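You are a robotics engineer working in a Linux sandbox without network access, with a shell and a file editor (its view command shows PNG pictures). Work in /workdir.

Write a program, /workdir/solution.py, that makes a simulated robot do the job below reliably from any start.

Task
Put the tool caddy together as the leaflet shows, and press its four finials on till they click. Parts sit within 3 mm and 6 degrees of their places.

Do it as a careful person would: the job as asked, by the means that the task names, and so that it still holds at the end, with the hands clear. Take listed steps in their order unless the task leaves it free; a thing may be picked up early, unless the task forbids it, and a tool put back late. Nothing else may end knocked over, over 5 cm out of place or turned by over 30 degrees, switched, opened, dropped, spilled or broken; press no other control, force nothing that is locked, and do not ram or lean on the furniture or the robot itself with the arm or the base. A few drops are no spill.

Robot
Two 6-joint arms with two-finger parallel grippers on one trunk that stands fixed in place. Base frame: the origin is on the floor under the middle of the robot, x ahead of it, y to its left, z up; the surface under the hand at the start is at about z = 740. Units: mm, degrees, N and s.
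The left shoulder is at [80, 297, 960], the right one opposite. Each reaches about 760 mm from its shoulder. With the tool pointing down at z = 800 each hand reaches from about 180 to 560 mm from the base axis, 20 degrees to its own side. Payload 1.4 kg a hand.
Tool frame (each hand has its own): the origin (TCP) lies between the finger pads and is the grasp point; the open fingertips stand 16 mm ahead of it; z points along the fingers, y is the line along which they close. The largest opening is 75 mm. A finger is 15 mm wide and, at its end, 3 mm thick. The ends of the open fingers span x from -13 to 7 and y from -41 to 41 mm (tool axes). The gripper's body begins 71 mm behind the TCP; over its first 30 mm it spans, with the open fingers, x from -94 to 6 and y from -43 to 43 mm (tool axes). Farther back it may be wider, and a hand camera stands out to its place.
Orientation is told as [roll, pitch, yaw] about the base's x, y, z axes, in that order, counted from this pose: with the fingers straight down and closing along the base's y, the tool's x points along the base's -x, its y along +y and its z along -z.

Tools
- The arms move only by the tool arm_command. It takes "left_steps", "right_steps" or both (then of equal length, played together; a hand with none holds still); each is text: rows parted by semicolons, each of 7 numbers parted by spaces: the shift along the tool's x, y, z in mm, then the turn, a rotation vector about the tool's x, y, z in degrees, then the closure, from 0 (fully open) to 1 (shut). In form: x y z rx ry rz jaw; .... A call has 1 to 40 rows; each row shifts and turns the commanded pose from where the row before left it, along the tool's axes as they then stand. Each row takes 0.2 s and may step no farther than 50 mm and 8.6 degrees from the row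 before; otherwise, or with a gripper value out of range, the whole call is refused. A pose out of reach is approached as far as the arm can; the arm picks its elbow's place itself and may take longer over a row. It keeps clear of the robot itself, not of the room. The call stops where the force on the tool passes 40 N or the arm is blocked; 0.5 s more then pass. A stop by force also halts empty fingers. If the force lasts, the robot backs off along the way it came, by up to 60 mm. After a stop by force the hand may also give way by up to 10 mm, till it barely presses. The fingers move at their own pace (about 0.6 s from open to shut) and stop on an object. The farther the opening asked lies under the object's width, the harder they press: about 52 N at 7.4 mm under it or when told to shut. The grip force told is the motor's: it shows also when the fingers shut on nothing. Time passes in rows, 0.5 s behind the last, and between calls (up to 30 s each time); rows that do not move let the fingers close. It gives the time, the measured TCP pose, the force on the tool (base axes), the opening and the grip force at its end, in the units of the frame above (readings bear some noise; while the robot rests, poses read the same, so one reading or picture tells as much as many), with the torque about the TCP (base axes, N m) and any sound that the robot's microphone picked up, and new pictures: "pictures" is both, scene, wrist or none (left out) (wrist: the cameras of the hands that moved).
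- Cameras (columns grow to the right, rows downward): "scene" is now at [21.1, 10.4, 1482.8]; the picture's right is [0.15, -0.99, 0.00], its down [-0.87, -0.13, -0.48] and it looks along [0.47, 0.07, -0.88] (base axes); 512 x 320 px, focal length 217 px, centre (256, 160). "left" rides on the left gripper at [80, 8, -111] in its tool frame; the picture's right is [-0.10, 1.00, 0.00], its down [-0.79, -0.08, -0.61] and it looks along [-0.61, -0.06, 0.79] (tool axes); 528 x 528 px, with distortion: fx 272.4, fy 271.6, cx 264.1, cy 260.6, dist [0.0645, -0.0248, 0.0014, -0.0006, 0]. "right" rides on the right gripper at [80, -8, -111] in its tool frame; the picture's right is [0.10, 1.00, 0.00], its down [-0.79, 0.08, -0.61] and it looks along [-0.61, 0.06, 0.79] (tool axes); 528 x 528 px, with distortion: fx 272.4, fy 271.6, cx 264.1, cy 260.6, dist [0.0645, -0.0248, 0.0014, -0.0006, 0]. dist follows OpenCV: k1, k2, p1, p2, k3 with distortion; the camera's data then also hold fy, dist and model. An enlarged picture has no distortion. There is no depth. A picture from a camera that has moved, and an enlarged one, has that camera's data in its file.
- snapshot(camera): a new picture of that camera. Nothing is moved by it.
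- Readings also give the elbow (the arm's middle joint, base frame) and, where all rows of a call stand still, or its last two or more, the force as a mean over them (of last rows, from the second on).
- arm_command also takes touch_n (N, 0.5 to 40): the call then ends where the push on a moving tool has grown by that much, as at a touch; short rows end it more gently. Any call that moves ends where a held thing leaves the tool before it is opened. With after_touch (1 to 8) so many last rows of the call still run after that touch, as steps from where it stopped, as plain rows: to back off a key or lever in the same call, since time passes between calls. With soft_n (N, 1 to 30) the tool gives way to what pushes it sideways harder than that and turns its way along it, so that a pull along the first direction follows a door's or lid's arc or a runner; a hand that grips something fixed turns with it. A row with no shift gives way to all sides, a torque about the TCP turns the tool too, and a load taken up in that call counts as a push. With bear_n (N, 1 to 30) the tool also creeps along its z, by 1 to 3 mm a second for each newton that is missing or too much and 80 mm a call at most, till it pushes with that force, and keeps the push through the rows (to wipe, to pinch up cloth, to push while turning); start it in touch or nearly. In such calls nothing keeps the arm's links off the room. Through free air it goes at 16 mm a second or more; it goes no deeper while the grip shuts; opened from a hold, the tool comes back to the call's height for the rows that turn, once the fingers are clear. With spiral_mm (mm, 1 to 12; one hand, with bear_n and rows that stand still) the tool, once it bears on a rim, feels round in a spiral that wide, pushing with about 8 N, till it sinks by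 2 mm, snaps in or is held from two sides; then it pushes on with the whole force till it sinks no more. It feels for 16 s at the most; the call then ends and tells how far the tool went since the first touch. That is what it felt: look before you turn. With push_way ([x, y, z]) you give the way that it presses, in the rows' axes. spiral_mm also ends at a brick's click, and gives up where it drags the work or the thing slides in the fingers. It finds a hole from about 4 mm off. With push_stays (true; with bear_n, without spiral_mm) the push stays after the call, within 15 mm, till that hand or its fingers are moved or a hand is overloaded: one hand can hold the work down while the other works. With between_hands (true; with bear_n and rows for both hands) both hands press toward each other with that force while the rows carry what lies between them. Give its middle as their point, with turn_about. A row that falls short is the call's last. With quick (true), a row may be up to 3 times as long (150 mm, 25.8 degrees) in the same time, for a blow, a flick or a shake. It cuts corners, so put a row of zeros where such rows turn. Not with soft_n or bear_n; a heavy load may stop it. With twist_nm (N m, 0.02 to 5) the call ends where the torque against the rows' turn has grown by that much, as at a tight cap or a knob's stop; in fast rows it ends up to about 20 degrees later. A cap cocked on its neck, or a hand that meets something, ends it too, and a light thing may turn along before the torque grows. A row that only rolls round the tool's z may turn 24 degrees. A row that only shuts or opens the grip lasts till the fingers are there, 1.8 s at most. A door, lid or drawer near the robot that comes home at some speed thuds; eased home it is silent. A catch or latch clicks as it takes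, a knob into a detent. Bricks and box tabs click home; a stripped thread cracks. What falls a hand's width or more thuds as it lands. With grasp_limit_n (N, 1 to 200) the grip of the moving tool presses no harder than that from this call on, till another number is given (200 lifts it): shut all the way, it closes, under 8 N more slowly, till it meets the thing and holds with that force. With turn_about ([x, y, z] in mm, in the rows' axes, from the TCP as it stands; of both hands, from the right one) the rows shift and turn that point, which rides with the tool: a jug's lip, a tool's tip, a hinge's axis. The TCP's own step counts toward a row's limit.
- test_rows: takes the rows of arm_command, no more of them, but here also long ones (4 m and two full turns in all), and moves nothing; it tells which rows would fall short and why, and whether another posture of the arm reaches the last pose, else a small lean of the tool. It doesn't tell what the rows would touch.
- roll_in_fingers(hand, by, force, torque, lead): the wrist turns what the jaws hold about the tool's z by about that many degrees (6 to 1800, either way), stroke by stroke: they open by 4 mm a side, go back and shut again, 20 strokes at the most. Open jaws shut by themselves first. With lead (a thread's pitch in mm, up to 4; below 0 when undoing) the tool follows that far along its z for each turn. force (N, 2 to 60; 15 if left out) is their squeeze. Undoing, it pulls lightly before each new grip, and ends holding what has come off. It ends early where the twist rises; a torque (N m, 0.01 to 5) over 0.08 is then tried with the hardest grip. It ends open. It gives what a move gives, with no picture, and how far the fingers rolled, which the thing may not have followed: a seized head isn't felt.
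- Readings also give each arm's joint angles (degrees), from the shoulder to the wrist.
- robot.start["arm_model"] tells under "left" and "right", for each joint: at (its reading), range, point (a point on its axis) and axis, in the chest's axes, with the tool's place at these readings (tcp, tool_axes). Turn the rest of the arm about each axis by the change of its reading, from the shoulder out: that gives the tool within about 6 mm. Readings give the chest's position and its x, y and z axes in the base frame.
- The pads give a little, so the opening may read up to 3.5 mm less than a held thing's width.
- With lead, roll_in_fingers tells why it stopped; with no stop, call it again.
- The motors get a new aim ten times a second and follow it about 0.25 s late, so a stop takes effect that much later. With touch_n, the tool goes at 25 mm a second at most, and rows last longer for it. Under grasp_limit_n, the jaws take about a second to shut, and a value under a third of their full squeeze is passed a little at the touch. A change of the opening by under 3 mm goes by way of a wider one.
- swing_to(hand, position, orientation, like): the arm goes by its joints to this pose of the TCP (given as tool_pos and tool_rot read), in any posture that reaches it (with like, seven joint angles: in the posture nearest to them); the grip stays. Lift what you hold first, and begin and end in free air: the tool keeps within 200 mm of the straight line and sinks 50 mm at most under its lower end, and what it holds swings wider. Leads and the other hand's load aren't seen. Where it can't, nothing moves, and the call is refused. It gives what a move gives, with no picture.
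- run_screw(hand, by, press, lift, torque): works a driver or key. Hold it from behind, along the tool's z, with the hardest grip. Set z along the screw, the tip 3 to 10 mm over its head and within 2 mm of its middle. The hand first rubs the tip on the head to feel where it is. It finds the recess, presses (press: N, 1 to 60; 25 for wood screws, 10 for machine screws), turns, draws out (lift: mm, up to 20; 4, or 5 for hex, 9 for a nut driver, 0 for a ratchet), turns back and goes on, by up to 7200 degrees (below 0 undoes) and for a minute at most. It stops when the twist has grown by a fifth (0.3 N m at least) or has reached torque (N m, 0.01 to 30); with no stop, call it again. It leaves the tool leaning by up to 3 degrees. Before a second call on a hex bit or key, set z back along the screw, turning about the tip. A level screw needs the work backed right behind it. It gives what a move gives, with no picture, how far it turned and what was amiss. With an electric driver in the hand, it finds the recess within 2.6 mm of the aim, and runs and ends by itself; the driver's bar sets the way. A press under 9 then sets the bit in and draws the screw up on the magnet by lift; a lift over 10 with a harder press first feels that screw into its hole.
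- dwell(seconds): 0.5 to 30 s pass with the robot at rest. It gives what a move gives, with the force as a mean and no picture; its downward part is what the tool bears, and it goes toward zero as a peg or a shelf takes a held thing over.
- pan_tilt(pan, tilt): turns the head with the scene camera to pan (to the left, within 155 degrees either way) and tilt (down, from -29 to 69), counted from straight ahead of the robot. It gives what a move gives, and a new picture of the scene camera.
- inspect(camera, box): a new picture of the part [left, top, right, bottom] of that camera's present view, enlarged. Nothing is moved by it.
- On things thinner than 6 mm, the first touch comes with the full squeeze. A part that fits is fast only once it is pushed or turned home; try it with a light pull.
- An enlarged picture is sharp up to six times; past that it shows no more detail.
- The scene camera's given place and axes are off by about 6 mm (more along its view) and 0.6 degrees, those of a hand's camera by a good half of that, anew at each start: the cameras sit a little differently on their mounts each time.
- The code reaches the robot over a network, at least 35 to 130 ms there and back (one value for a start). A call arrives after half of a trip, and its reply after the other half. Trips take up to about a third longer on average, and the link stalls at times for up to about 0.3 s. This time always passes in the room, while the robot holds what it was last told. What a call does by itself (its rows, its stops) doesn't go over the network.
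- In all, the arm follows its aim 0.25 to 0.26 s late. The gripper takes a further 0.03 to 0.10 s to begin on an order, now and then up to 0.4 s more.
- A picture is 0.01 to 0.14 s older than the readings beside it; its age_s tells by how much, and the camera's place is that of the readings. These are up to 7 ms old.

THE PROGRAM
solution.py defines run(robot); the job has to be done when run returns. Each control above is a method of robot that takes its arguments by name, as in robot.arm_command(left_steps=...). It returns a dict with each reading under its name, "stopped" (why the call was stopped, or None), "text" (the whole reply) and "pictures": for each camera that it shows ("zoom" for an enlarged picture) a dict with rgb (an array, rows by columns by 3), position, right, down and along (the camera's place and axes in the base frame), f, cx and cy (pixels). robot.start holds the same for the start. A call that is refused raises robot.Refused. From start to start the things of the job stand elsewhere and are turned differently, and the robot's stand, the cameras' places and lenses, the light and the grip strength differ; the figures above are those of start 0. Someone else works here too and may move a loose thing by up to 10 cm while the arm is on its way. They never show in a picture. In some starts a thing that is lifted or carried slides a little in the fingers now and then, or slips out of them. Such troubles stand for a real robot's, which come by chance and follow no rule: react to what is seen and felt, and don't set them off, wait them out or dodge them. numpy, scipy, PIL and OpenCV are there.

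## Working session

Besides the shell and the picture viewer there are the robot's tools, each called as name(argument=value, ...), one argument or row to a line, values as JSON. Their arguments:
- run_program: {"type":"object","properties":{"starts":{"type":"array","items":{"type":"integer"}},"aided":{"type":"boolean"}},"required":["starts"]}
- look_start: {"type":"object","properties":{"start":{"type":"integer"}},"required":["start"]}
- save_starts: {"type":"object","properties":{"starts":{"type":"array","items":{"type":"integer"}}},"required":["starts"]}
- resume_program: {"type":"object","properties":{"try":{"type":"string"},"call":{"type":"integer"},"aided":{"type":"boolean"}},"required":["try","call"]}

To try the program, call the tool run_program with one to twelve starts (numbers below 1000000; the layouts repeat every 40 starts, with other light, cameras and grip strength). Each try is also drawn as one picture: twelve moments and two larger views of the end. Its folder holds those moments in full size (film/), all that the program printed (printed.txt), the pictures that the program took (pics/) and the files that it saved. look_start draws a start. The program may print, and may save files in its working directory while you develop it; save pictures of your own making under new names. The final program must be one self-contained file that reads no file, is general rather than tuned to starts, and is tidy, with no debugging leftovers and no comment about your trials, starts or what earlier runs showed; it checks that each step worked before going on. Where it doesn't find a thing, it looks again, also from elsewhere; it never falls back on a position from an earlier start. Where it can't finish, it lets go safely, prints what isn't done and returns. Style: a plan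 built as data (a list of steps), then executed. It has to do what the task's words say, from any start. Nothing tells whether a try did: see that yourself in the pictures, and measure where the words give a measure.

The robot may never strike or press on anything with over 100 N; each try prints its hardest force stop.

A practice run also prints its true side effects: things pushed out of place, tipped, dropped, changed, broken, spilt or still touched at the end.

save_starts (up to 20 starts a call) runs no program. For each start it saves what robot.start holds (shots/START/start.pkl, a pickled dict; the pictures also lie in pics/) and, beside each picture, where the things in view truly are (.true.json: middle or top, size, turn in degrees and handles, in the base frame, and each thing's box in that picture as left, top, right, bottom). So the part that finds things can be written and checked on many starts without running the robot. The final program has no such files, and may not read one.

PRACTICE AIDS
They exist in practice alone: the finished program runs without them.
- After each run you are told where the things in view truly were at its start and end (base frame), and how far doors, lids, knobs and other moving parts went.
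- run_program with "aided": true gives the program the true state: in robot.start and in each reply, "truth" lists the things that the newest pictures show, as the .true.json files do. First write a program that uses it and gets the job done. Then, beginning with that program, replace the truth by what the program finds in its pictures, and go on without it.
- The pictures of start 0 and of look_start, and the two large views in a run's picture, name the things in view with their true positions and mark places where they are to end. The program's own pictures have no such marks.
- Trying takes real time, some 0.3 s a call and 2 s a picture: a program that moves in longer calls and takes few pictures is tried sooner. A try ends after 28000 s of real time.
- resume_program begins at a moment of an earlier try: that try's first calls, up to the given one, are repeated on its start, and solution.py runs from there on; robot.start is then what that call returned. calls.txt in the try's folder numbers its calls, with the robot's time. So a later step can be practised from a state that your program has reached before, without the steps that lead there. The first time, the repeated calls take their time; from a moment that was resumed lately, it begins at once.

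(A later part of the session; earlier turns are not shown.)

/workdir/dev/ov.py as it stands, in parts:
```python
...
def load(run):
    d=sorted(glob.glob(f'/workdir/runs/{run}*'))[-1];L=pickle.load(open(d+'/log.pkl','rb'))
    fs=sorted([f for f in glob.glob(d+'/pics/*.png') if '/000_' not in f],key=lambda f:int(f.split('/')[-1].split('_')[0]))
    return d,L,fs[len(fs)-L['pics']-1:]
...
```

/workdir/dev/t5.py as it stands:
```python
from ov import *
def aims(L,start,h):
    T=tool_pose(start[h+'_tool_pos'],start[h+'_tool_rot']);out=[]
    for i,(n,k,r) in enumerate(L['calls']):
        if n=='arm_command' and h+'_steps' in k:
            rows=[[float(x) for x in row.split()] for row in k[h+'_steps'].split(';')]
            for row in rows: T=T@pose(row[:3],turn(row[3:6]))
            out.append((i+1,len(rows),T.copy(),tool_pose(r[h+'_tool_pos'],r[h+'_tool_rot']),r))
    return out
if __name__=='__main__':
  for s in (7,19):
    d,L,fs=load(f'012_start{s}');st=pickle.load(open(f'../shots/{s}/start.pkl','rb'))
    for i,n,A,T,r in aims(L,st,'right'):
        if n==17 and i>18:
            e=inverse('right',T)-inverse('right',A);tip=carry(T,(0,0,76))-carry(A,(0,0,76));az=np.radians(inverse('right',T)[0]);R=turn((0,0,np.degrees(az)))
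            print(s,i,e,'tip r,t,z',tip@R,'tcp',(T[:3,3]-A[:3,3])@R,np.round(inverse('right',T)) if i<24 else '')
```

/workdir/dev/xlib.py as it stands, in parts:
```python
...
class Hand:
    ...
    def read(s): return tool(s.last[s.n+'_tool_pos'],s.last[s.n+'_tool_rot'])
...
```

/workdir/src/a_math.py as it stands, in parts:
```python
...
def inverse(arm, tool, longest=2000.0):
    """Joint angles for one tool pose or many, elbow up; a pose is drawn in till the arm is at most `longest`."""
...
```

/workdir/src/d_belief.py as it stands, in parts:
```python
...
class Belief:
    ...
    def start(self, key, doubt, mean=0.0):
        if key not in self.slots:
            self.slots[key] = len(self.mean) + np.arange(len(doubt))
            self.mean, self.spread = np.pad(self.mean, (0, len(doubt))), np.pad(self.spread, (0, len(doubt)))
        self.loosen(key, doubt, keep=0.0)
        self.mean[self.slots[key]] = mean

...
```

run_program(
  starts=[0,18],
  aided=true,
)

```text
start 0: the program ran to its end; ended at 528 s after 233 calls; force stops 0; side effects: none; picture: runs/016_start0/film.png
truly, at the start (base frame, mm): caddy base middle [406.0, 79.0, 748.0], turned -66.0 degrees; grooved post middle [449.0, -109.0, 793.0], turned -102.0 degrees; grooved post middle [437.0, -165.0, 793.0], turned 168.0 degrees; grooved post middle [424.0, -222.0, 793.0], turned -12.0 degrees; grooved post middle [412.0, -279.0, 793.0], turned -102.0 degrees; cross divider middle [285.0, 377.0, 777.0], turned -101.0 degrees; short panel middle [367.0, 361.0, 781.0], turned -101.0 degrees; long panel middle [450.0, 346.0, 781.0], turned -101.0 degrees; cross divider middle [326.0, 369.0, 777.0], turned -101.0 degrees; short panel middle [409.0, 354.0, 781.0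], turned -101.0 degrees; long panel middle [491.0, 338.0, 781.0], turned -101.0 degrees; handle board middle [533.0, 331.0, 807.0], turned -101.0 degrees; turned finial middle [561.0, 34.0, 753.0], turned -20.0 degrees; turned finial middle [245.0, 214.0, 753.0], turned -156.0 degrees; turned finial middle [251.0, -160.0, 753.0], turned 30.0 degrees; turned finial middle [249.0, -79.0, 753.0], turned -6.0 degrees
truly, at the end (base frame, mm): caddy base middle [406.0, 79.0, 748.0], turned -65.0 degrees; grooved post middle [420.0, 177.0, 789.0], turned -155.0 degrees; grooved post middle [489.0, 26.0, 789.0], turned 114.0 degrees; grooved post middle [393.0, -19.0, 789.0], turned 24.0 degrees; grooved post middle [323.0, 132.0, 789.0], turned -66.0 degrees; cross divider middle [283.0, 377.0, 777.0], turned -101.0 degrees; short panel middle [367.0, 361.0, 781.0], turned -101.0 degrees; long panel middle [450.0, 346.0, 781.0], turned -101.0 degrees; cross divider middle [326.0, 369.0, 777.0], turned -101.0 degrees; short panel middle [409.0, 354.0, 781.0], turned -101.0 degrees; long panel middle [491.0, 338.0, 781.0], turned -101.0 degrees; handle board middle [533.0, 331.0, 807.0], turned -101.0 degrees; turned finial middle [245.0, 214.0, 753.0], turned -156.0 degrees; turned finial middle [251.0, -160.0, 753.0], turned 30.0 degrees; turned finial middle [249.0, -79.0, 753.0], turned -6.0 degrees; panel rack middle [409.0, 354.0, 750.0], turned -101.0 degrees
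1471, in run
    try: _run(Spy(robot))
         ~~~~^^^^^^^^^^^^
  File "solution.py", line 1434, in run
    fit(bench, kind)
    ~~~^^^^^^^^^^^^^
  File "solution.py", line 1421, in fit
    pick(bench, job)
    ~~~~^^^^^^^^^^^^
  File "solution.py", line 1324, in pick
    take_hold(bench, arm, part, kind.grip, spin(z=job.turn_taken) @ job.way, kind.shape.corners[:, 2].max())
    ~~~~~~~~~^^^^^^^^^^^^^^^^^^^^^^^^^^^^^^^^^^^^^^^^^^^^^^^^^^^^^^^^^^^^^^^^^^^^^^^^^^^^^^^^^^^^^^^^^^^^^^^
  File "solution.py", line 1305, in take_hold
    look_at(bench, arm, body, close=True)
    ~~~~~~~^^^^^^^^^^^^^^^^^^^^^^^^^^^^^^
  File "solution.py", line 1284, in look_at
    bench.see_stand(arm, views, stand)
    ~~~~~~~~~~~~~~~^^^^^^^^^^^^^^^^^^^
  File "solution.py", line 1144, in see_stand
    raise Trouble(f"the {stand.name} is not where it was")
<run_path>.Trouble: the panel rack is not where it was

real 925 s, calls 233

start 18: the program ran to its end; ended at 1247 s after 505 calls; force stops 0; side effects: cd grip is still touched; picture: runs/016_start18/film.png
truly, at the start (base frame, mm): caddy base middle [363.0, 55.0, 748.0], turned 145.0 degrees; grooved post middle [271.0, -196.0, 793.0], turned -61.0 degrees; grooved post middle [299.0, -247.0, 793.0], turned -151.0 degrees; grooved post middle [327.0, -298.0, 793.0], turned 29.0 degrees; grooved post middle [355.0, -349.0, 793.0], turned -61.0 degrees; cross divider middle [297.0, 327.0, 777.0], turned -99.0 degrees; short panel middle [381.0, 314.0, 781.0], turned -99.0 degrees; long panel middle [464.0, 302.0, 781.0], turned -99.0 degrees; cross divider middle [339.0, 321.0, 777.0], turned -99.0 degrees; short panel middle [422.0, 308.0, 781.0], turned -99.0 degrees; long panel middle [505.0, 295.0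, 781.0], turned -99.0 degrees; handle board middle [547.0, 289.0, 807.0], turned -99.0 degrees; turned finial middle [203.0, -126.0, 753.0], turned -92.0 degrees; turned finial middle [360.0, -127.0, 753.0], turned 8.0 degrees; turned finial middle [520.0, -263.0, 753.0], turned 62.0 degrees; post rack middle [313.0, -272.0, 750.0], turned -61.0 degrees
truly, at the end (base frame, mm): caddy base middle [363.0, 55.0, 748.0], turned 145.0 degrees; grooved post middle [325.0, 146.0, 789.0], turned -125.0 degrees; grooved post middle [264.0, 60.0, 789.0], turned -35.0 degrees; grooved post middle [462.0, 50.0, 789.0], turned 145.0 degrees; grooved post middle [400.0, -37.0, 789.0], turned 54.0 degrees; cross divider middle [340.0, 72.0, 780.0], turned 55.0 degrees; short panel middle [432.0, 7.0, 791.0], turned 55.0 degrees; long panel middle [394.0, 99.0, 791.0], turned 145.0 degrees; cross divider middle [386.0, 40.0, 780.0], turned 55.0 degrees; short panel middle [295.0, 104.0, 791.0], turned 55.0 degrees; long panel middle [332.0, 12.0, 791.0], turned 145.0 degrees; handle board middle [361.0, 57.0, 820.0], turned 146.0 degrees; turned finial middle [203.0, -126.0, 753.0], turned -92.0 degrees; turned finial middle [360.0, -127.0, 753.0], turned 8.0 degrees; turned finial middle [520.0, -263.0, 753.0], turned 62.0 degrees; panel rack middle [418.0, 309.0, 750.0], turned -98.0 degrees
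Traceback (most recent call last):
  File "solution.py", line 1471, in run
    try: _run(Spy(robot))
         ~~~~^^^^^^^^^^^^
  File "solution.py", line 1434, in run
    fit(bench, kind)
    ~~~^^^^^^^^^^^^^
  File "solution.py", line 1422, in fit
    insert(bench, job.arm, job.part, job.seat)
    ~~~~~~^^^^^^^^^^^^^^^^^^^^^^^^^^^^^^^^^^^^
  File "solution.py", line 1387, in insert
    look()
    ~~~~^^
  File "solution.py", line 1361, in look
    bench.see_stand(arm, views, bench.base)
    ~~~~~~~~~~~~~~~^^^^^^^^^^^^^^^^^^^^^^^^
  File "solution.py", line 1144, in see_stand
    raise Trouble(f"the {stand.name} is not where it was")
<run_path>.Trouble: the base is not where it was

real 2156 s, calls 505
```

```bash
cd /workdir; grep -v ' obs' runs/016_start18/log.txt | sed -E 's/ +/ /g; s/\[ /[/g; s/ \]/]/g' | cut -c1-135 | awk '/JOB/{n++} n>=4' | grep -v -E 'down|opening|Trace|File|~~|^ ' | head -120; python - <<'E'
import re
t=sum(float(m) for m in re.findall(r' ([0-9.]+)s\n',open('runs/016_start18/log.txt').read()));print('obs cpu',t)
import pickle,collections
L=pickle.load(open('runs/016_start18/log.pkl','rb'));print(collections.Counter(c[0] for c in L['calls']),len(L['obs']))
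E
```

```text
[204] JOB post 9.82 right [273.97 -197.58 760.] [1. -0. 60.] lean 30.0 [83. -53. 0.]
[210] pre-grasp [1. 1.69 -1.64] [0.27 -0.56 -0.89]
[212] arrived [0.33 1.6 3.67] [-0.59 -0.35 0.39]
[217] held [2.02 -0.13 4.37] [-0.35 -0.7 -0.05]
[219] standing [1.22 0.42 1.15] 1.22 55.46 [0.54 -0.58 1.15]
[223] standing [3.03 0.45 0.04] 3.03 16.66 [0.65 -1.48 0.04]
[226] standing [-0.48 -0.71 -0.06] 0.71 24.74 [-0.01 0.22 -0.06]
[229] standing [0.59 -2.23 0.1] 2.23 23.72 [0.13 0.01 0.1]
[232] standing [1.81 -0.05 -0.1] 1.81 23.04 [0.02 -0.04 -0.1]
[233] entry [-0.4 0.36 -0.06] 0.4 10.16 [-0.05 1.91 1.03 -1.07 -0.31 -0.28]
[235] standing [0.13 -0.17 -0.09] 0.17 10.82 [0.02 0.2 -0.09]
[236] home [-0.98 1.29 -0.02] 1.29 0.58 [-0.1, 0.7, 5.0] head pan, tilt: [0.0, 62.0]
[238] standing [0.17 -0.19 0.05] 0.19 0.83 [-0.13 0.07 0.05]
[243] slack [-0.12 -0.04 0.64 -0.01 -0.46 -0.15]
[243] JOB divider 13.63 left [295.82 328.92 746.] [14. 0. 44.] lean 12.0 [28. 0. -6.]
[250] pre-grasp [3.16 0.53 1.36] [-0.23 0.11 0.41]
[252] arrived [1.06 2.94 2.35] [-0.72 0.21 0.24]
[257] held [1.65 -0.13 2.76] [-0.22 0.06 -0.06]
[260] standing [-8.59 4.04 0.64] 8.6 56.49 [0.68 1.39 0.64]
[264] standing [-2.68 1. -0.23] 2.68 14.4 [-0.16 0.38 -0.23]
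[267] standing [2.4 0.79 -0.01] 2.63 12.72 [-0.13 -5.57 -0.01]
[270] standing [-1.36 0.92 0.14] 1.36 15.1 [0.16 0.08 0.14]
[273] standing [-1.03 0.95 0.08] 1.03 15.26 [0.1 -0.01 0.08]
[274] entry [1.62 -1.44 -0.06] 1.62 -1.56 [0.1 1.73 0.69 -0.69 0.22 0.15]
[276] standing [-0.11 -0.37 0.08] 0.44 -0.7 [0.01 -0.26 0.08]
[277] home [0.89 -0.91 0.04] 0.94 -0.91 [0.1, 1.0, 5.6] head pan, tilt: [0.0, 62.0]
[279] standing [0.01 -0.25 0.07] 0.31 -0.87 [0.05 -0.23 0.07]
[284] slack [-0.74 -0.23 -0.37 -0.27 0.1 0.07]
[284] JOB divider 12.53 left [334.16 326.99 746.] [14. 0. 44.] lean 12.0 [-28. 0. -6.]
[291] pre-grasp [-0.31 -1.93 -2.52] [0.34 -0.25 -0.08]
[293] arrived [1.05 3.39 2.41] [-0.69 0.15 0.14]
[298] held [1.24 -0.12 2.25] [-0.16 -0.09 0.01]
[301] standing [5.6 -1.73 1.25] 5.7 47.05 [0.19 -3.48 1.25]
[305] standing [-6. 0.67 -0.49] 6.21 9.88 [-0.02 5.23 -0.49]
[308] standing [0.01 -1.15 0.25] 1.37 14.22 [-0.05 0.05 0.25]
[311] standing [-1.2 0.87 0.03] 1.2 13.88 [0.17 0.04 0.03]
[314] standing [-4.67 1.01 -0.15] 4.73 16.01 [1.07 2.66 -0.15]
[315] entry [0.2 0.53 -0.03] 0.55 0.07 [-0.33 1.89 -0.92 -0.6 -0.55 -0.63]
[317] standing [0.74 0.88 -0.05] 0.92 0.07 [0.29 -0.15 -0.05]
[318] home [1.62 0.6 -0.08] 1.62 -3.43 [-0.8, 0.5, 2.2] head pan, tilt: [0.0, 62.0]
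[320] standing [0.47 1.78 0.] 1.78 -3.48 [0.23 -0.1 0.]
[325] slack [-0.39 -0.39 -0.36 -0.3 -0.72 0.02]
[325] JOB long panel 12.48 left [457.98 309.5 746.] [-10. 0. 52.] lean 0.0 [0. -53. 0.]
[332] pre-grasp [0.72 -0.07 -3.14] [0.57 -0.11 -0.21]
[334] arrived [0.15 1.12 1.79] [-0.29 0.1 -0.01]
[339] held [0.06 0.02 1.28] [0.04 0.02 0.09]
[341] standing [4.28 0.2 -0.05] 4.28 122.78 [-0.43 -0.18 -0.05]
[345] standing [0.07 0.49 0.15] 0.69 83.92 [-0.03 0.62 0.15]
[346] entry [0.18 -0.57 0.01] 0.57 62.18 [0. 1.51 0.79 -0.54 -0.07 -0.29]
[348] standing [-0.15 0.35 0.14] 0.53 62.91 [0.04 -0.09 0.14]
[349] home [1.11 -0.37 0.06] 1.11 -1.91 [1.5, -0.2, 6.1] head pan, tilt: [0.0, 62.0]
[351] standing [0.52 0.21 0.15] 0.52 -0.5 [0.04 -0.29 0.15]
[356] slack [0.18 0.11 -0.03 0.01 0.28 0.04]
[356] JOB long panel 2.18 left [495.43 305.3 746.] [-10. 0. 64.] lean 12.0 [0. 53. 0.]
[362] pre-grasp [-1.15 -1.76 -0.9] [0.21 0.01 -0.18]
[364] arrived [0.72 3.62 5.04] [-0.61 0.06 0.14]
[369] held [-0.48 -0.26 3.99] [-0.18 0.1 -0.08]
[371] standing [-1.52 0.07 1.39] 1.94 116.99 [0.27 0.65 1.39]
[375] standing [-2.2 0.26 0.2] 2.2 84.79 [0.7 0.14 0.2]
[378] standing [-0.67 0.48 0.] 0.67 88.25 [-0. -0.03 0.]
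[381] standing [0.31 0.27 -0.02] 0.31 87.56 [0.07 0.03 -0.02]
[382] entry [0.91 -1.03 -0.1] 1.16 63.76 [-0.09 1.45 1.38 -1.14 -0.11 0.09]
[384] standing [0.56 0.24 0.01] 0.56 63.86 [0.04 -0.04 0.01]
[385] home [0.51 -0.73 -0.06] 0.82 -3.55 [0.4, -0.6, 4.7] head pan, tilt: [0.0, 62.0]
[387] standing [0.82 0.31 0.12] 0.88 -3.27 [0.15 -2.16 0.12]
[392] slack [0.04 0.26 0.05 -0.38 -0.16 0.12]
[392] JOB short panel 13.2 left [412.51 316.22 746.] [0. 0. 52.] lean 12.0 [83. 0. 0.]
[398] pre-grasp [0.85 -0.98 -1.17] [0.36 -0.03 -0.36]
[400] arrived [0.75 3.48 3.6] [-0.69 0.2 0.23]
[405] held [1.34 -0.18 2.66] [-0.07 -0.11 -0.11]
[408] standing [-1.78 -0.29 0.26] 1.78 125.1 [0.34 -0.16 0.26]
[412] standing [-0.66 0.73 -0.05] 0.78 88.67 [-0.03 -0.1 -0.05]
[415] standing [-1.22 0.23 0.02] 1.22 86.88 [-0.04 0.1 0.02]
[418] standing [-2.09 1.47 0.12] 2.09 87.84 [0.05 -0. 0.12]
[421] standing [-0.71 0.9 0.01] 0.91 86.78 [-0.11 0.08 0.01]
[422] entry [0.97 -0.14 -0.04] 0.97 61.1 [-0.09 1.3 0.99 -0.84 -0.23 0.04]
[424] standing [-0.49 -0.24 0.01] 0.49 61.2 [-0.22 0.12 0.01]
[425] home [1.26 -0.68 0.05] 1.26 -1.99 [-0.7, -0.5, 8.9] head pan, tilt: [0.0, 62.0]
[427] standing [0.69 -0.98 0.3] 1.22 -6.6 [0.42 -1.59 0.3]
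[432] slack [0.29 -0.52 -0.01 -0.36 0.88 -0.02]
[432] JOB short panel 12.55 left [370.58 321.39 746.] [0. 0. 52.] lean 12.0 [-83. 0. 0.]
[439] pre-grasp [0.53 -0.33 -1.62] [0.59 0.24 -0.21]
[441] arrived [0.9 2.7 2.94] [-0.67 0.04 0.32]
[446] held [0.41 0.09 2.17] [-0.34 -4.53 -0.13]
[449] standing [-4.3 -0.17 0.5] 4.3 122.59 [0.07 -0.27 0.5]
[453] standing [1.29 0.87 -0.07] 1.3 81.82 [0.59 1.31 -0.07]
[456] standing [-1.8 -1.76 0.34] 2.04 82.06 [-0.58 0.2 0.34]
[459] standing [-1.57 1.08 0.01] 1.57 88.35 [0.24 0.1 0.01]
[462] standing [-0.64 0.79 -0.07] 0.85 87.1 [-0.11 -0.05 -0.07]
[463] entry [1.04 -1. -0.13] 1.1 59.94 [0.04 -0.42 1.25 -0.92 0.2 0.43]
[465] standing [-0.05 0.26 -0.06] 0.31 59.87 [-0.33 0.02 -0.06]
[466] home [1.1 -0.91 -0.09] 1.1 -2.56 [2.6, -3.5, 5.3] head pan, tilt: [0.0, 62.0]
[468] standing [0.61 0.49 0.06] 0.61 -1.72 [-0.01 -0.03 0.06]
[473] slack [0.18 0.34 -0.12 -0.21 0.5 -0.1]
[473] JOB handle board 13.29 left [539.07 298.87 746.] [-8. 0. 70.] lean 12.0 [0. 0. 0.]
[480] pre-grasp [1.32 -0.82 0.44] [-0.19 0.29 -0.21]
[482] arrived [0.24 1.32 1.26] [-0.11 -0.12 -0.01]
[487] held [0.1 0.11 -0.51] [-0.08 0.67 0.19]
[489] standing [2.35 2.05 0.69] 3.0 111.09 [0. 0.53 0.69]
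[493] standing [0.09 1.14 -0.14] 1.32 76.93 [0.49 0.87 -0.14]
[496] standing [-0.41 -0.84 0.19] 1.1 78.79 [-0.12 0.1 0.19]
[499] standing [0.15 0.43 0.06] 0.51 78.73 [-0.01 0.02 0.06]
[500] entry [-0.64 -0.78 -0.06] 0.86 49.22 [-0.05 1.8 0.78 -0.63 -0.02 -0.05]
[502] standing [0.3 0.5 -0.35] 0.98 49.83 [-0.05 -0.37 -0.35]
[503] home [2.09 -1.11 -0.01] 2.09 -1.98 [1.7, -0.1, 6.6] head pan, tilt: [0.0, 62.0]
<run_path>.Trouble: the base is not where it was

obs cpu 258.8
Counter({'arm_command': 252, 'snapshot': 139, 'inspect': 113, 'pan_tilt': 1}) 364
```

View /workdir/runs/016_start18/film.png

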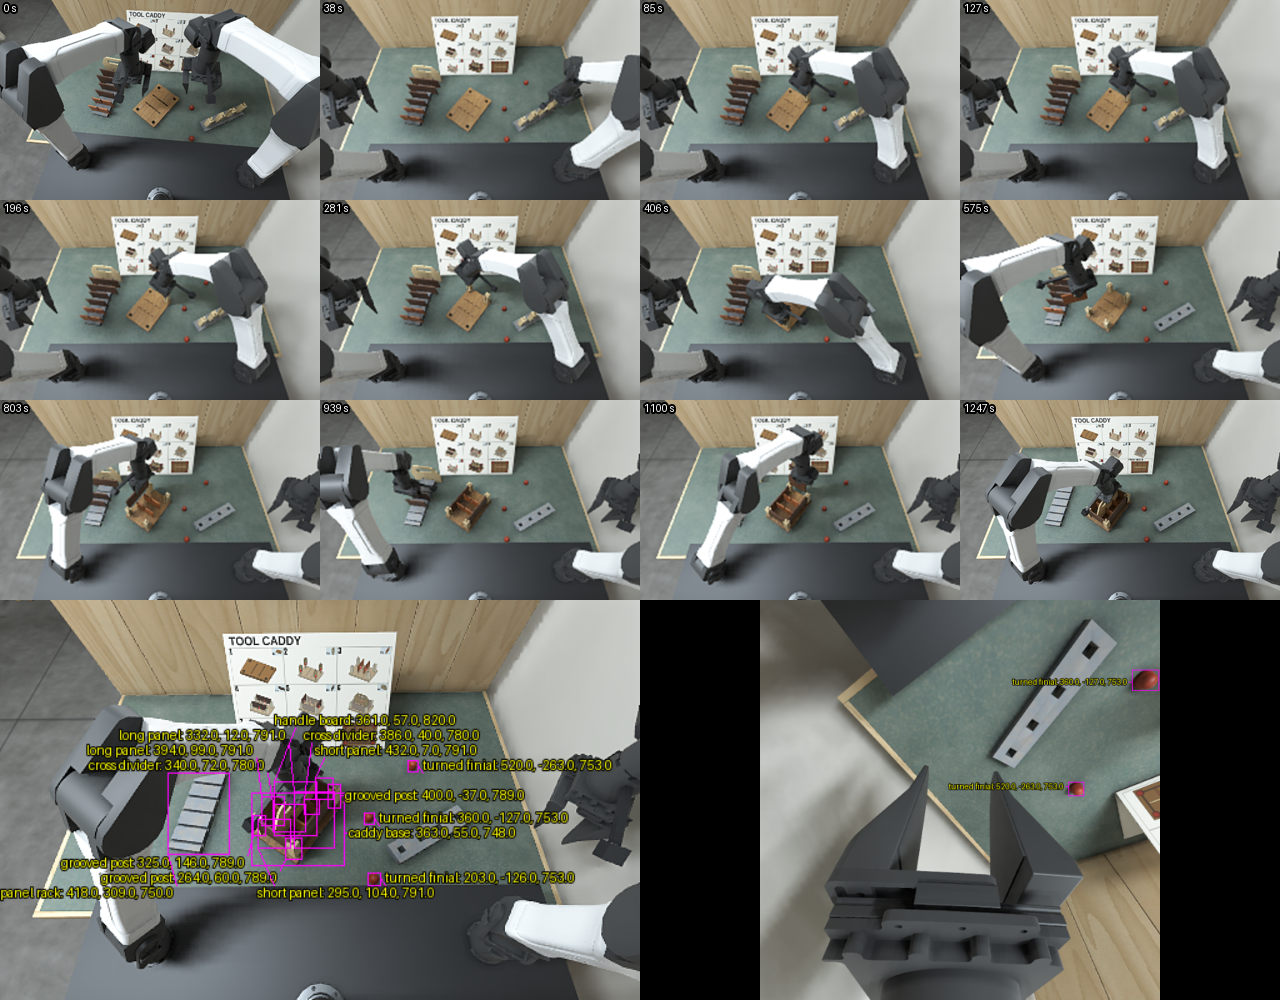

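```bash
cd /workdir && cat > lg.sh <<'E'
#!/bin/bash
# lg.sh run from to [pattern to drop]
sed -E 's/ +/ /g; s/\[ /[/g; s/ \]/]/g; s/-?0\.0*([] ])/0\1/g' runs/$1/log.txt | awk -F'[][]' -v a=$2 -v b=$3 '$2>=a && $2<=b' | grep -v -E "${4:-^$}" | cut -c1-${5:-130}
E
chmod +x lg.sh; ./lg.sh 016_start18 15 125 ' obs|down|opening' 110; ./lg.sh 016_start18 255 272 | cut -c1-120;  ./lg.sh 016_start18 500 505|grep obs; ./lg.sh 016_start0 224 240 | head -12
```

```text
[16] pre-grasp [-0.04 -0.81 1.98] [0.09 -0.09 -0.17]
[18] arrived [1.53 -0.89 1.38] [0.5 0.22 -0.23]
[23] held [0.02 0.65 1.74] [0.5 0.02 -0.21]
[25] standing [-4.52 -1.47 -0.8] 4.52 54.78 [-0.39 0.34 -0.8]
[29] standing [-2.4 2.64 -0.06] 2.64 20.15 [0.15 0.61 -0.06]
[32] standing [-1.65 2.51 -0.04] 2.51 22.38 [-0.03 0.14 -0.04]
[35] standing [-0.62 1.16 -0.08] 1.16 24.16 [-0.08 -0.03 -0.08]
[38] standing [0.18 0.73 -0.12] 0.73 23.69 [-0.12 0.06 -0.12]
[39] entry [0.36 -0.6 0.02] 0.6 11.43 [-0.25 2.23 1. -1.14 -0.6 -0.5]
[41] standing [0.33 0.38 0.01] 0.38 12.31 [-0.27 -0.37 0.01]
[45] standing [-0.85 1.22 -0.06] 1.22 22.44 [0.12 0.13 -0.06]
[48] standing [-1.08 1.44 0.02] 1.44 22.36 [-0.05 0.11 0.02]
[51] standing [-1.09 1.26 0.01] 1.26 23.53 [-0.08 0.07 0.01]
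[54] standing [-1.54 1.23 -0.12] 1.54 23.69 [-0.01 0.07 -0.12]
[55] entry [0.34 -0.59 0.07] 0.59 11.3 [-0.18 2.13 1.16 -1.28 -0.26 -0.42]
[57] standing [0.2 0.27 -0.02] 0.27 12.17 [-0.19 -0.28 -0.02]
[61] standing [-0.32 0.99 0.01] 0.99 23.31 [0.08 0.1 0.01]
[64] standing [0.77 1.01 0.09] 1.01 23.28 [-0.06 0.03 0.09]
[67] standing [-0.8 1.28 0.1] 1.28 23.35 [0 0.07 0.1]
[70] standing [-0.3 0.91 -0.09] 0.91 22.93 [0.06 0.16 -0.09]
[71] entry [0.17 -1.43 0.1] 1.43 11.54 [-0.09 2.06 1.36 -1.48 -0.09 -0.3]
[73] standing [0.22 0.34 0.13] 0.34 12.21 [-0.11 -0.24 0.13]
[77] standing [-2.36 0.29 -0.22] 2.36 22.4 [-0.07 0.19 -0.22]
[80] standing [-1.2 0.24 -0.02] 1.2 22.65 [-0.1 -0.01 -0.02]
[83] standing [-0.77 0.59 -0.04] 0.77 23.48 [-0.02 -0.04 -0.04]
[86] standing [-0.5 1.24 -0.1] 1.24 23.17 [0.14 0.08 -0.1]
[87] entry [0.33 -0.5 0.03] 0.5 11.06 [-0.26 2.04 1.25 -1.33 0.12 -0.41]
[89] standing [0.12 0.18 -0.05] 0.18 12.11 [-0.16 -0.3 -0.05]
[93] standing [-1.89 -0.27 -0.06] 1.89 20.86 [0 0.3 -0.06]
[96] standing [-0.54 -0.05 -0.07] 0.54 23.62 [-0.11 -0.04 -0.07]
[97] entry [-0.31 -1.04 -0.1] 1.04 9.0 [-0.15 1.96 0.86 -0.84 -0.41 -0.34]
[99] standing [-0.1 -0.16 -0.07] 0.16 9.73 [-0.17 -0.3 -0.07]
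[100] home [-0.06 -0.97 -0.07] 0.97 0.13 [-0.5, -0.6, 7.0] head pan, tilt: [0.0, 62.0]
[102] standing [-0.47 0 -0.07] 0.47 0.49 [-0.16 -0.34 -0.07]
[107] slack [-0.19 0.06 0.01 -0.02 0.2 0.4]
[107] JOB post 12.63 right [331. -297.45 760] [0 1. 60] lean 30 [-83. -53. 0]
[113] pre-grasp [-0.81 0.34 -1.19] [-0.46 -0.26 -0.12]
[115] arrived [1.42 -1.55 1.96] [0.35 -0.04 -0.16]
[120] held [0.08 1.13 2.66] [0.27 -0.04 -0.04]
[122] standing [-5.87 1.43 -1.26] 5.87 60.88 [-0.34 0.35 -1.26]
[257] obs143 left divider s=0.62 n=188 chi=1.0 [0.6 -0.2 0.1] [-0.3 0.3 -0.1] 0.4s
[257] held [1.65 -0.13 2.76] [-0.22 0.06 -0.06]
[260] obs144 left divider s=0.54 n=189 chi=1.9 [0.1 0 -0.1] [-0.1 -0.3 -0.1] 0.3s
[260] obs145 left divider s=0.56 n=184 chi=0.1 [0.7 0.1 5.1] [0.1 1.3 0] 0.5s
[260] obs146 left base s=0.72 n=1336 chi=0.1 [4.7 7.1 -0.6] [-0.1 -0.9 -0.1] 1.3s
[260] standing [-8.59 4.04 0.64] 8.6 56.49 [0.68 1.39 0.64]
[264] obs147 left divider s=0.56 n=474 chi=2.0 [-0.8 0 0.4] [0 0.2 0] 0.5s
[264] obs148 left base s=0.74 n=2055 chi=1.0 [0.3 0.5 0.5] [0.1 0 0] 1.8s
[264] standing [-2.68 1. -0.23] 2.68 14.4 [-0.16 0.38 -0.23]
[267] obs149 left divider s=0.48 n=472 chi=2.8 [0.2 0 0] [-0.1 -0.1 -0.1] 0.6s
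[267] obs150 left divider s=0.63 n=402 chi=0.2 [3.4 -0.3 -8.] [-0.4 -5.5 0] 1.1s
[267] obs151 left base s=0.75 n=2002 chi=0.6 [-0.1 -0.2 -0.2] [0 0 0] 1.2s
[267] standing [2.4 0.79 -0.01] 2.63 12.72 [-0.13 -5.57 -0.01]
[270] obs152 left divider s=0.61 n=478 chi=0.9 [-0.1 0 -0.2] [0 0.1 0] 0.5s
[270] obs153 left base s=0.71 n=2125 chi=1.3 [0.1 0.9 0.3] [0 0.1 0] 0.6s
[270] standing [-1.36 0.92 0.14] 1.36 15.1 [0.16 0.08 0.14]
[502] obs356 left handle board s=0.76 n=653 chi=1.2 [0 0 0] [0 -0.3 0] 0.6s
[502] obs357 left base s=0.46 n=2548 chi=3.5 [0.9 0.7 -0.4] [0 0.1 0] 1.3s
[502] obs358 left base s=0.46 n=2560 chi=1.2 [0.8 1.1 -0.9] [0 -0.2 -0.2] 1.9s
[502] obs359 left divider s=0.57 n=473 chi=3.6 [0.4 0.1 -0.2] [0 0 -0.2] 0.3s
[502] obs360 left divider s=0.45 n=177 chi=3.0 [0 0 0] [0 0 0] 0.2s
[505] obs361 left handle board s=0.73 n=323 chi=0.7 [0 0 0] [0 0.1 0] 0.5s
[505] obs362 left base s=0.43 n=2320 chi=1.5 [0 0 0] [0 0 0] 2.7s
[505] obs363 left base s=0.43 n=2320 chi=1.1 [0 0 0] [0 0 0] 2.7s
[227] obs131 left base s=0.69 n=2321 chi=2.3 [0.8 -0.4 0.7] [-0.1 0 0.1] 1.3s
[227] obs132 left post s=0.83 n=488 chi=3.7 [-0.1 -0.3 1.1] [-0.4 0.1 0.2] 0.5s
[227] slack [-0.1 -0.27 1.02 -0.39 0.09 0.21]
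[227] JOB divider 13.68 left [291.18 373.22 746.] [14. 0 44.] lean 12.0 [-28. 0 -6.]
[229] obs133 left panel rack s=0.70 n=949 chi=1.4 [-6.1 3.8 1.] [0.2 1.6 0.2] 1.1s
[229] obs134 left divider s=0.63 n=152 chi=1.0 [0.1 -0.2 0] [0.2 0 0.1] 0.2s
[233] obs135 left panel rack s=0.43 n=2078 chi=2.2 [0 0 0] [0 0 0] 2.2s
[233] obs136 left panel rack s=0.43 n=2075 chi=2.6 [0 0 0] [0 0 0] 2.3s
[233] Traceback (most recent call last):
```

```bash
cd /workdir/dev && python ov.py 016_start18 1.35 147 150 152 136 361 362 && cp ../pics/m.png ../pics/m2.png; python ov.py 016_start0 1.35 133 135 && python - <<'E'
import cv2,numpy as np
a=cv2.imread('/workdir/pics/m2.png');b=cv2.imread('/workdir/pics/m.png');w=a.shape[1]//3;h=a.shape[0]//2
a[h:2*h,:w]=b[:h,w:2*w];cv2.imwrite('/workdir/pics/m.png',cv2.resize(a,None,fx=.8,fy=.8,interpolation=cv2.INTER_AREA))
E
```

```text
(no output)
```

View /workdir/pics/m.png

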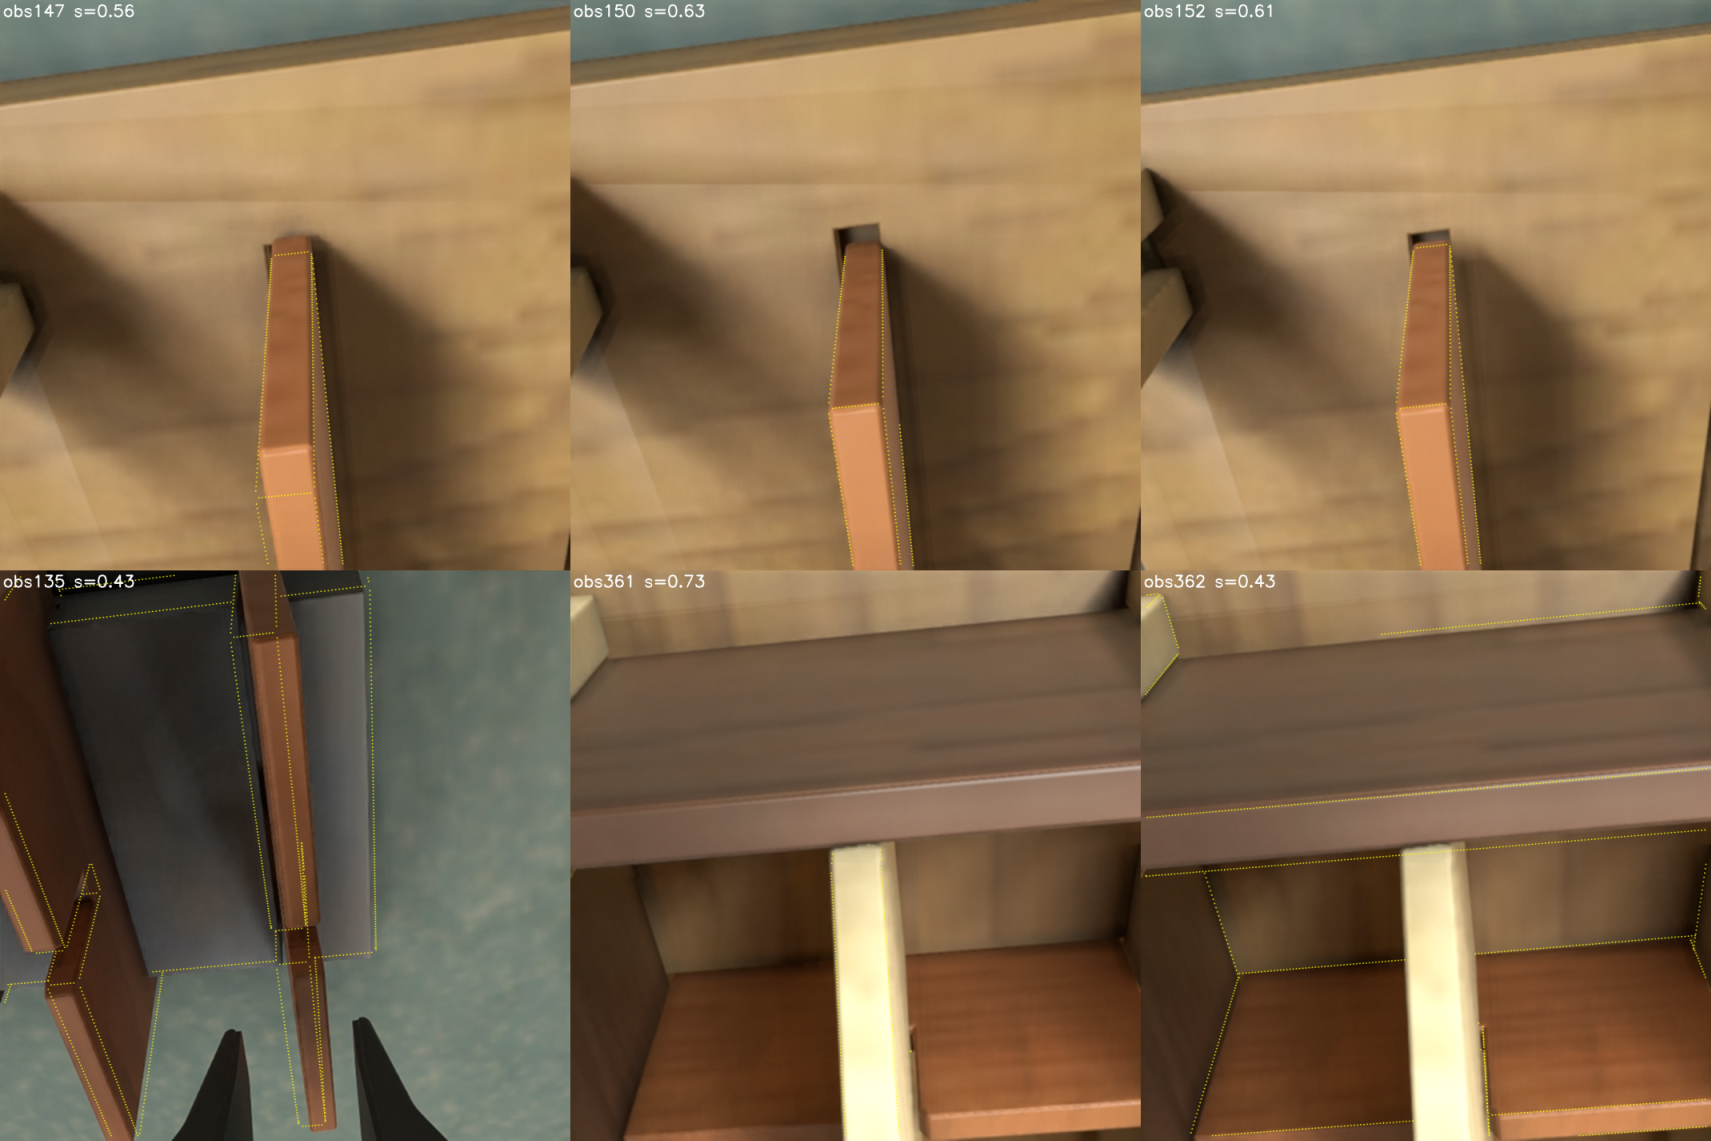

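```bash
cd /workdir/dev && cat > t2.py <<'E'
from t5 import *
for s,h,lo,hi in ((18,'right',20,100),(18,'left',255,320),(18,'left',405,465)):
    d,L,fs=load(f'016_start{s}');st=pickle.load(open(f'../shots/{s}/start.pkl','rb'))
    print(s,h);pq=None
    for i,n,A,T,r in aims(L,st,h):
        q=inverse(h,T);a=inverse(h,A)
        if lo<=i<=hi and n>=22 and n<=24 and np.abs(q-pq).max()<3: print(i,n,'aim-q',(a-q).round(2),'dq',(q-pq).round(1))
        pq=q
d,L,fs=load('016_start0')
last=None
for i,(n,k,r) in enumerate(L['calls']):
    t=[(t['centre'],t['tilt']) for t in r.get('truth',[]) if t['name']=='cross divider' and t['centre'][0]<300]
    if t and t!=last: print(i+1,n,t);last=t
E
python t2.py | sed -E 's/ +/ /g'
```

```text
18 right
18 left
18 left
1 arm_command [([285.0, 377.0, 777.0], 0)]
231 arm_command [([283.0, 377.0, 777.0], 4)]
```

```bash
cd /workdir/dev && sed -i 's/n>=22 and n<=24/n>=22 and pq is not None/' t2.py && python t2.py | sed -E 's/ +/ /g;s/\[ /[/g' | head -42; python - <<'E'
from t5 import *
d,L,fs=load('016_start0');st=pickle.load(open(f'../shots/0/start.pkl','rb'))
for i,n,A,T,r in aims(L,st,'left'):
    if 228<=i<=231: print(i,n,A[:3,3],T[:3,3],r['left_opening'])
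E
```

```text
18 right
27 28 aim-q [0.09 -0.49 -0.15 0.01 -0.01 0.1 ] dq [0.2 0.4 1.1 -1.5 -0.2 -0.3]
30 28 aim-q [-0.02 -0.45 -0.42 0.11 -0.1 -0.02] dq [-0. -0.5 0.3 -0.2 0.1 -0. ]
33 28 aim-q [0.01 -0.3 -0.41 0.14 -0.06 -0.02] dq [-0.1 -0. -0.3 0.1 -0.1 -0.1]
36 28 aim-q [-0.07 -0.51 -0.05 -0.02 -0.22 -0.16] dq [0.1 0.2 -0.4 0.2 0.1 0.1]
43 28 aim-q [-0.02 -0.41 -0.26 0.08 -0.07 -0.11] dq [0. 0.4 -0.3 -0. -0.2 0.1]
46 28 aim-q [-0.16 -0.45 -0.53 0.28 -0.15 -0.08] dq [0.1 -0. 0.2 -0.2 0.1 -0.1]
49 28 aim-q [-0.08 -0.32 -0.48 0.13 -0.17 -0.12] dq [-0.1 -0.1 -0.2 0.3 -0. -0. ]
52 28 aim-q [-0.16 -0.21 -0.6 0.12 -0.21 -0.22] dq [0. -0.1 0.1 -0. 0. 0.1]
59 28 aim-q [-0.19 -0.36 -0.22 -0.05 -0.03 -0.12] dq [0.1 0.3 -0.1 -0.1 -0.2 -0. ]
62 28 aim-q [-0.21 -0.57 0.05 -0.02 -0.14 -0.17] dq [0.1 0. -0.1 -0.1 0.2 0.1]
65 28 aim-q [-0.27 -0.5 -0.12 -0.02 -0.11 -0.14] dq [-0. -0.2 0.3 0. -0.1 -0.1]
68 28 aim-q [-0.25 -0.71 0.27 -0.3 -0.06 -0.25] dq [-0. 0.3 -0.4 0.3 -0. 0.1]
75 28 aim-q [-0.15 -0.35 -0.33 0.04 -0.16 -0.23] dq [-0. 0.2 0.1 -0.2 0.1 0.2]
78 28 aim-q [-0.21 -0.35 -0.49 0.29 -0.19 -0.12] dq [0.1 -0.1 0.1 -0.2 0. -0.1]
81 28 aim-q [-0.22 -0.33 -0.41 0.19 -0.15 -0.12] dq [0. 0. -0.3 0.3 -0.1 0. ]
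84 28 aim-q [-0.16 -0.49 -0.16 0.01 -0.03 -0.22] dq [-0.1 0.2 -0.3 0.2 -0.1 0.1]
91 28 aim-q [-0.26 -0.59 -0.37 0.3 -0.07 -0.18] dq [0. 0.2 0.3 -0.5 0. 0. ]
94 28 aim-q [-0.19 -0.47 -0.31 0.26 -0.13 -0.12] dq [0. -0.4 -0.1 0.1 0. 0.1]
18 left
262 30 aim-q [-0.07 -0.61 0.14 -0.34 -0.09 0.13] dq [-0.1 1. 0.1 -1.3 0.1 -0.5]
265 30 aim-q [-0.04 -0.31 -0.02 -0.28 -0.1 0.22] dq [-0. -0.6 0.4 -0.3 -0.3 0.2]
271 30 aim-q [-0.06 -0.31 -0.03 -0.25 -0.08 0.05] dq [-0.1 0. -0.2 0.2 -0.2 -0.1]
289 26 aim-q [-0.17 0.14 0.01 -0.39 -0.15 0.01] dq [0.2 0.4 0.4 -1.6 0.2 0.3]
303 30 aim-q [-0.14 -0.27 0.26 -0.48 -0.02 0.05] dq [-0. 0.4 0.6 -1.5 -0. -0.4]
309 31 aim-q [-0.25 -0.32 0.06 -0.42 -0.13 -0. ] dq [-0.1 0.4 -0.6 0.4 -0. -0.6]
312 31 aim-q [-0.25 -0.19 -0.12 -0.36 -0.06 -0.09] dq [0. -0.1 -0.1 0.3 -0.1 0.1]
18 left
410 30 aim-q [-0.59 -0.33 0.07 -0.12 -0.28 -0.35] dq [0.1 0.5 0.8 -1.4 0.2 -0.1]
413 30 aim-q [-0.63 -0.35 -0.09 -0.04 -0.35 -0.33] dq [-0. 0. 0.4 -0.4 0.1 -0. ]
416 30 aim-q [-0.4 -0.37 0.08 -0.13 -0.26 -0.2 ] dq [-0.3 0. -0.4 0.3 -0.2 -0.2]
419 30 aim-q [-0.53 -0.61 0.09 -0.07 -0.31 -0.25] dq [0.2 0.2 -0. -0. -0. 0. ]
437 26 aim-q [-0.44 -0.03 -0.28 0.04 -0.05 -0.18] dq [-0.1 0.3 0.3 -1.4 -0.1 0.3]
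451 30 aim-q [-0.33 -0.02 -0.15 -0.07 -0.05 0.1 ] dq [-0. -0.6 0.5 -0.9 0. -0.3]
454 30 aim-q [-0.31 -0.28 -0.94 0.35 -0.21 -0.11] dq [-1. 1. -2.3 2.5 -1.2 -0.6]
457 30 aim-q [-0.36 0.04 -0.73 0.44 -0.19 -0.12] dq [-0. -0.5 -0.6 0.2 -0.1 -0.2]
460 30 aim-q [-0.31 -0.22 -0.54 0.14 -0.14 0.03] dq [-0. 0.5 -0.6 0.5 -0.1 -0.1]
1 arm_command [([285.0, 377.0, 777.0], 0)]
231 arm_command [([283.0, 377.0, 777.0], 4)]
228 37 [280.1  386.86 878.04] [286.1 384.9 877.6] 20.0
230 6 [284.53 385.99 826.63] [287.1 386.2 832.6] 20.0
231 27 [289.63 387.07 830.52] [288.4 386.  829.7] 20.0
```

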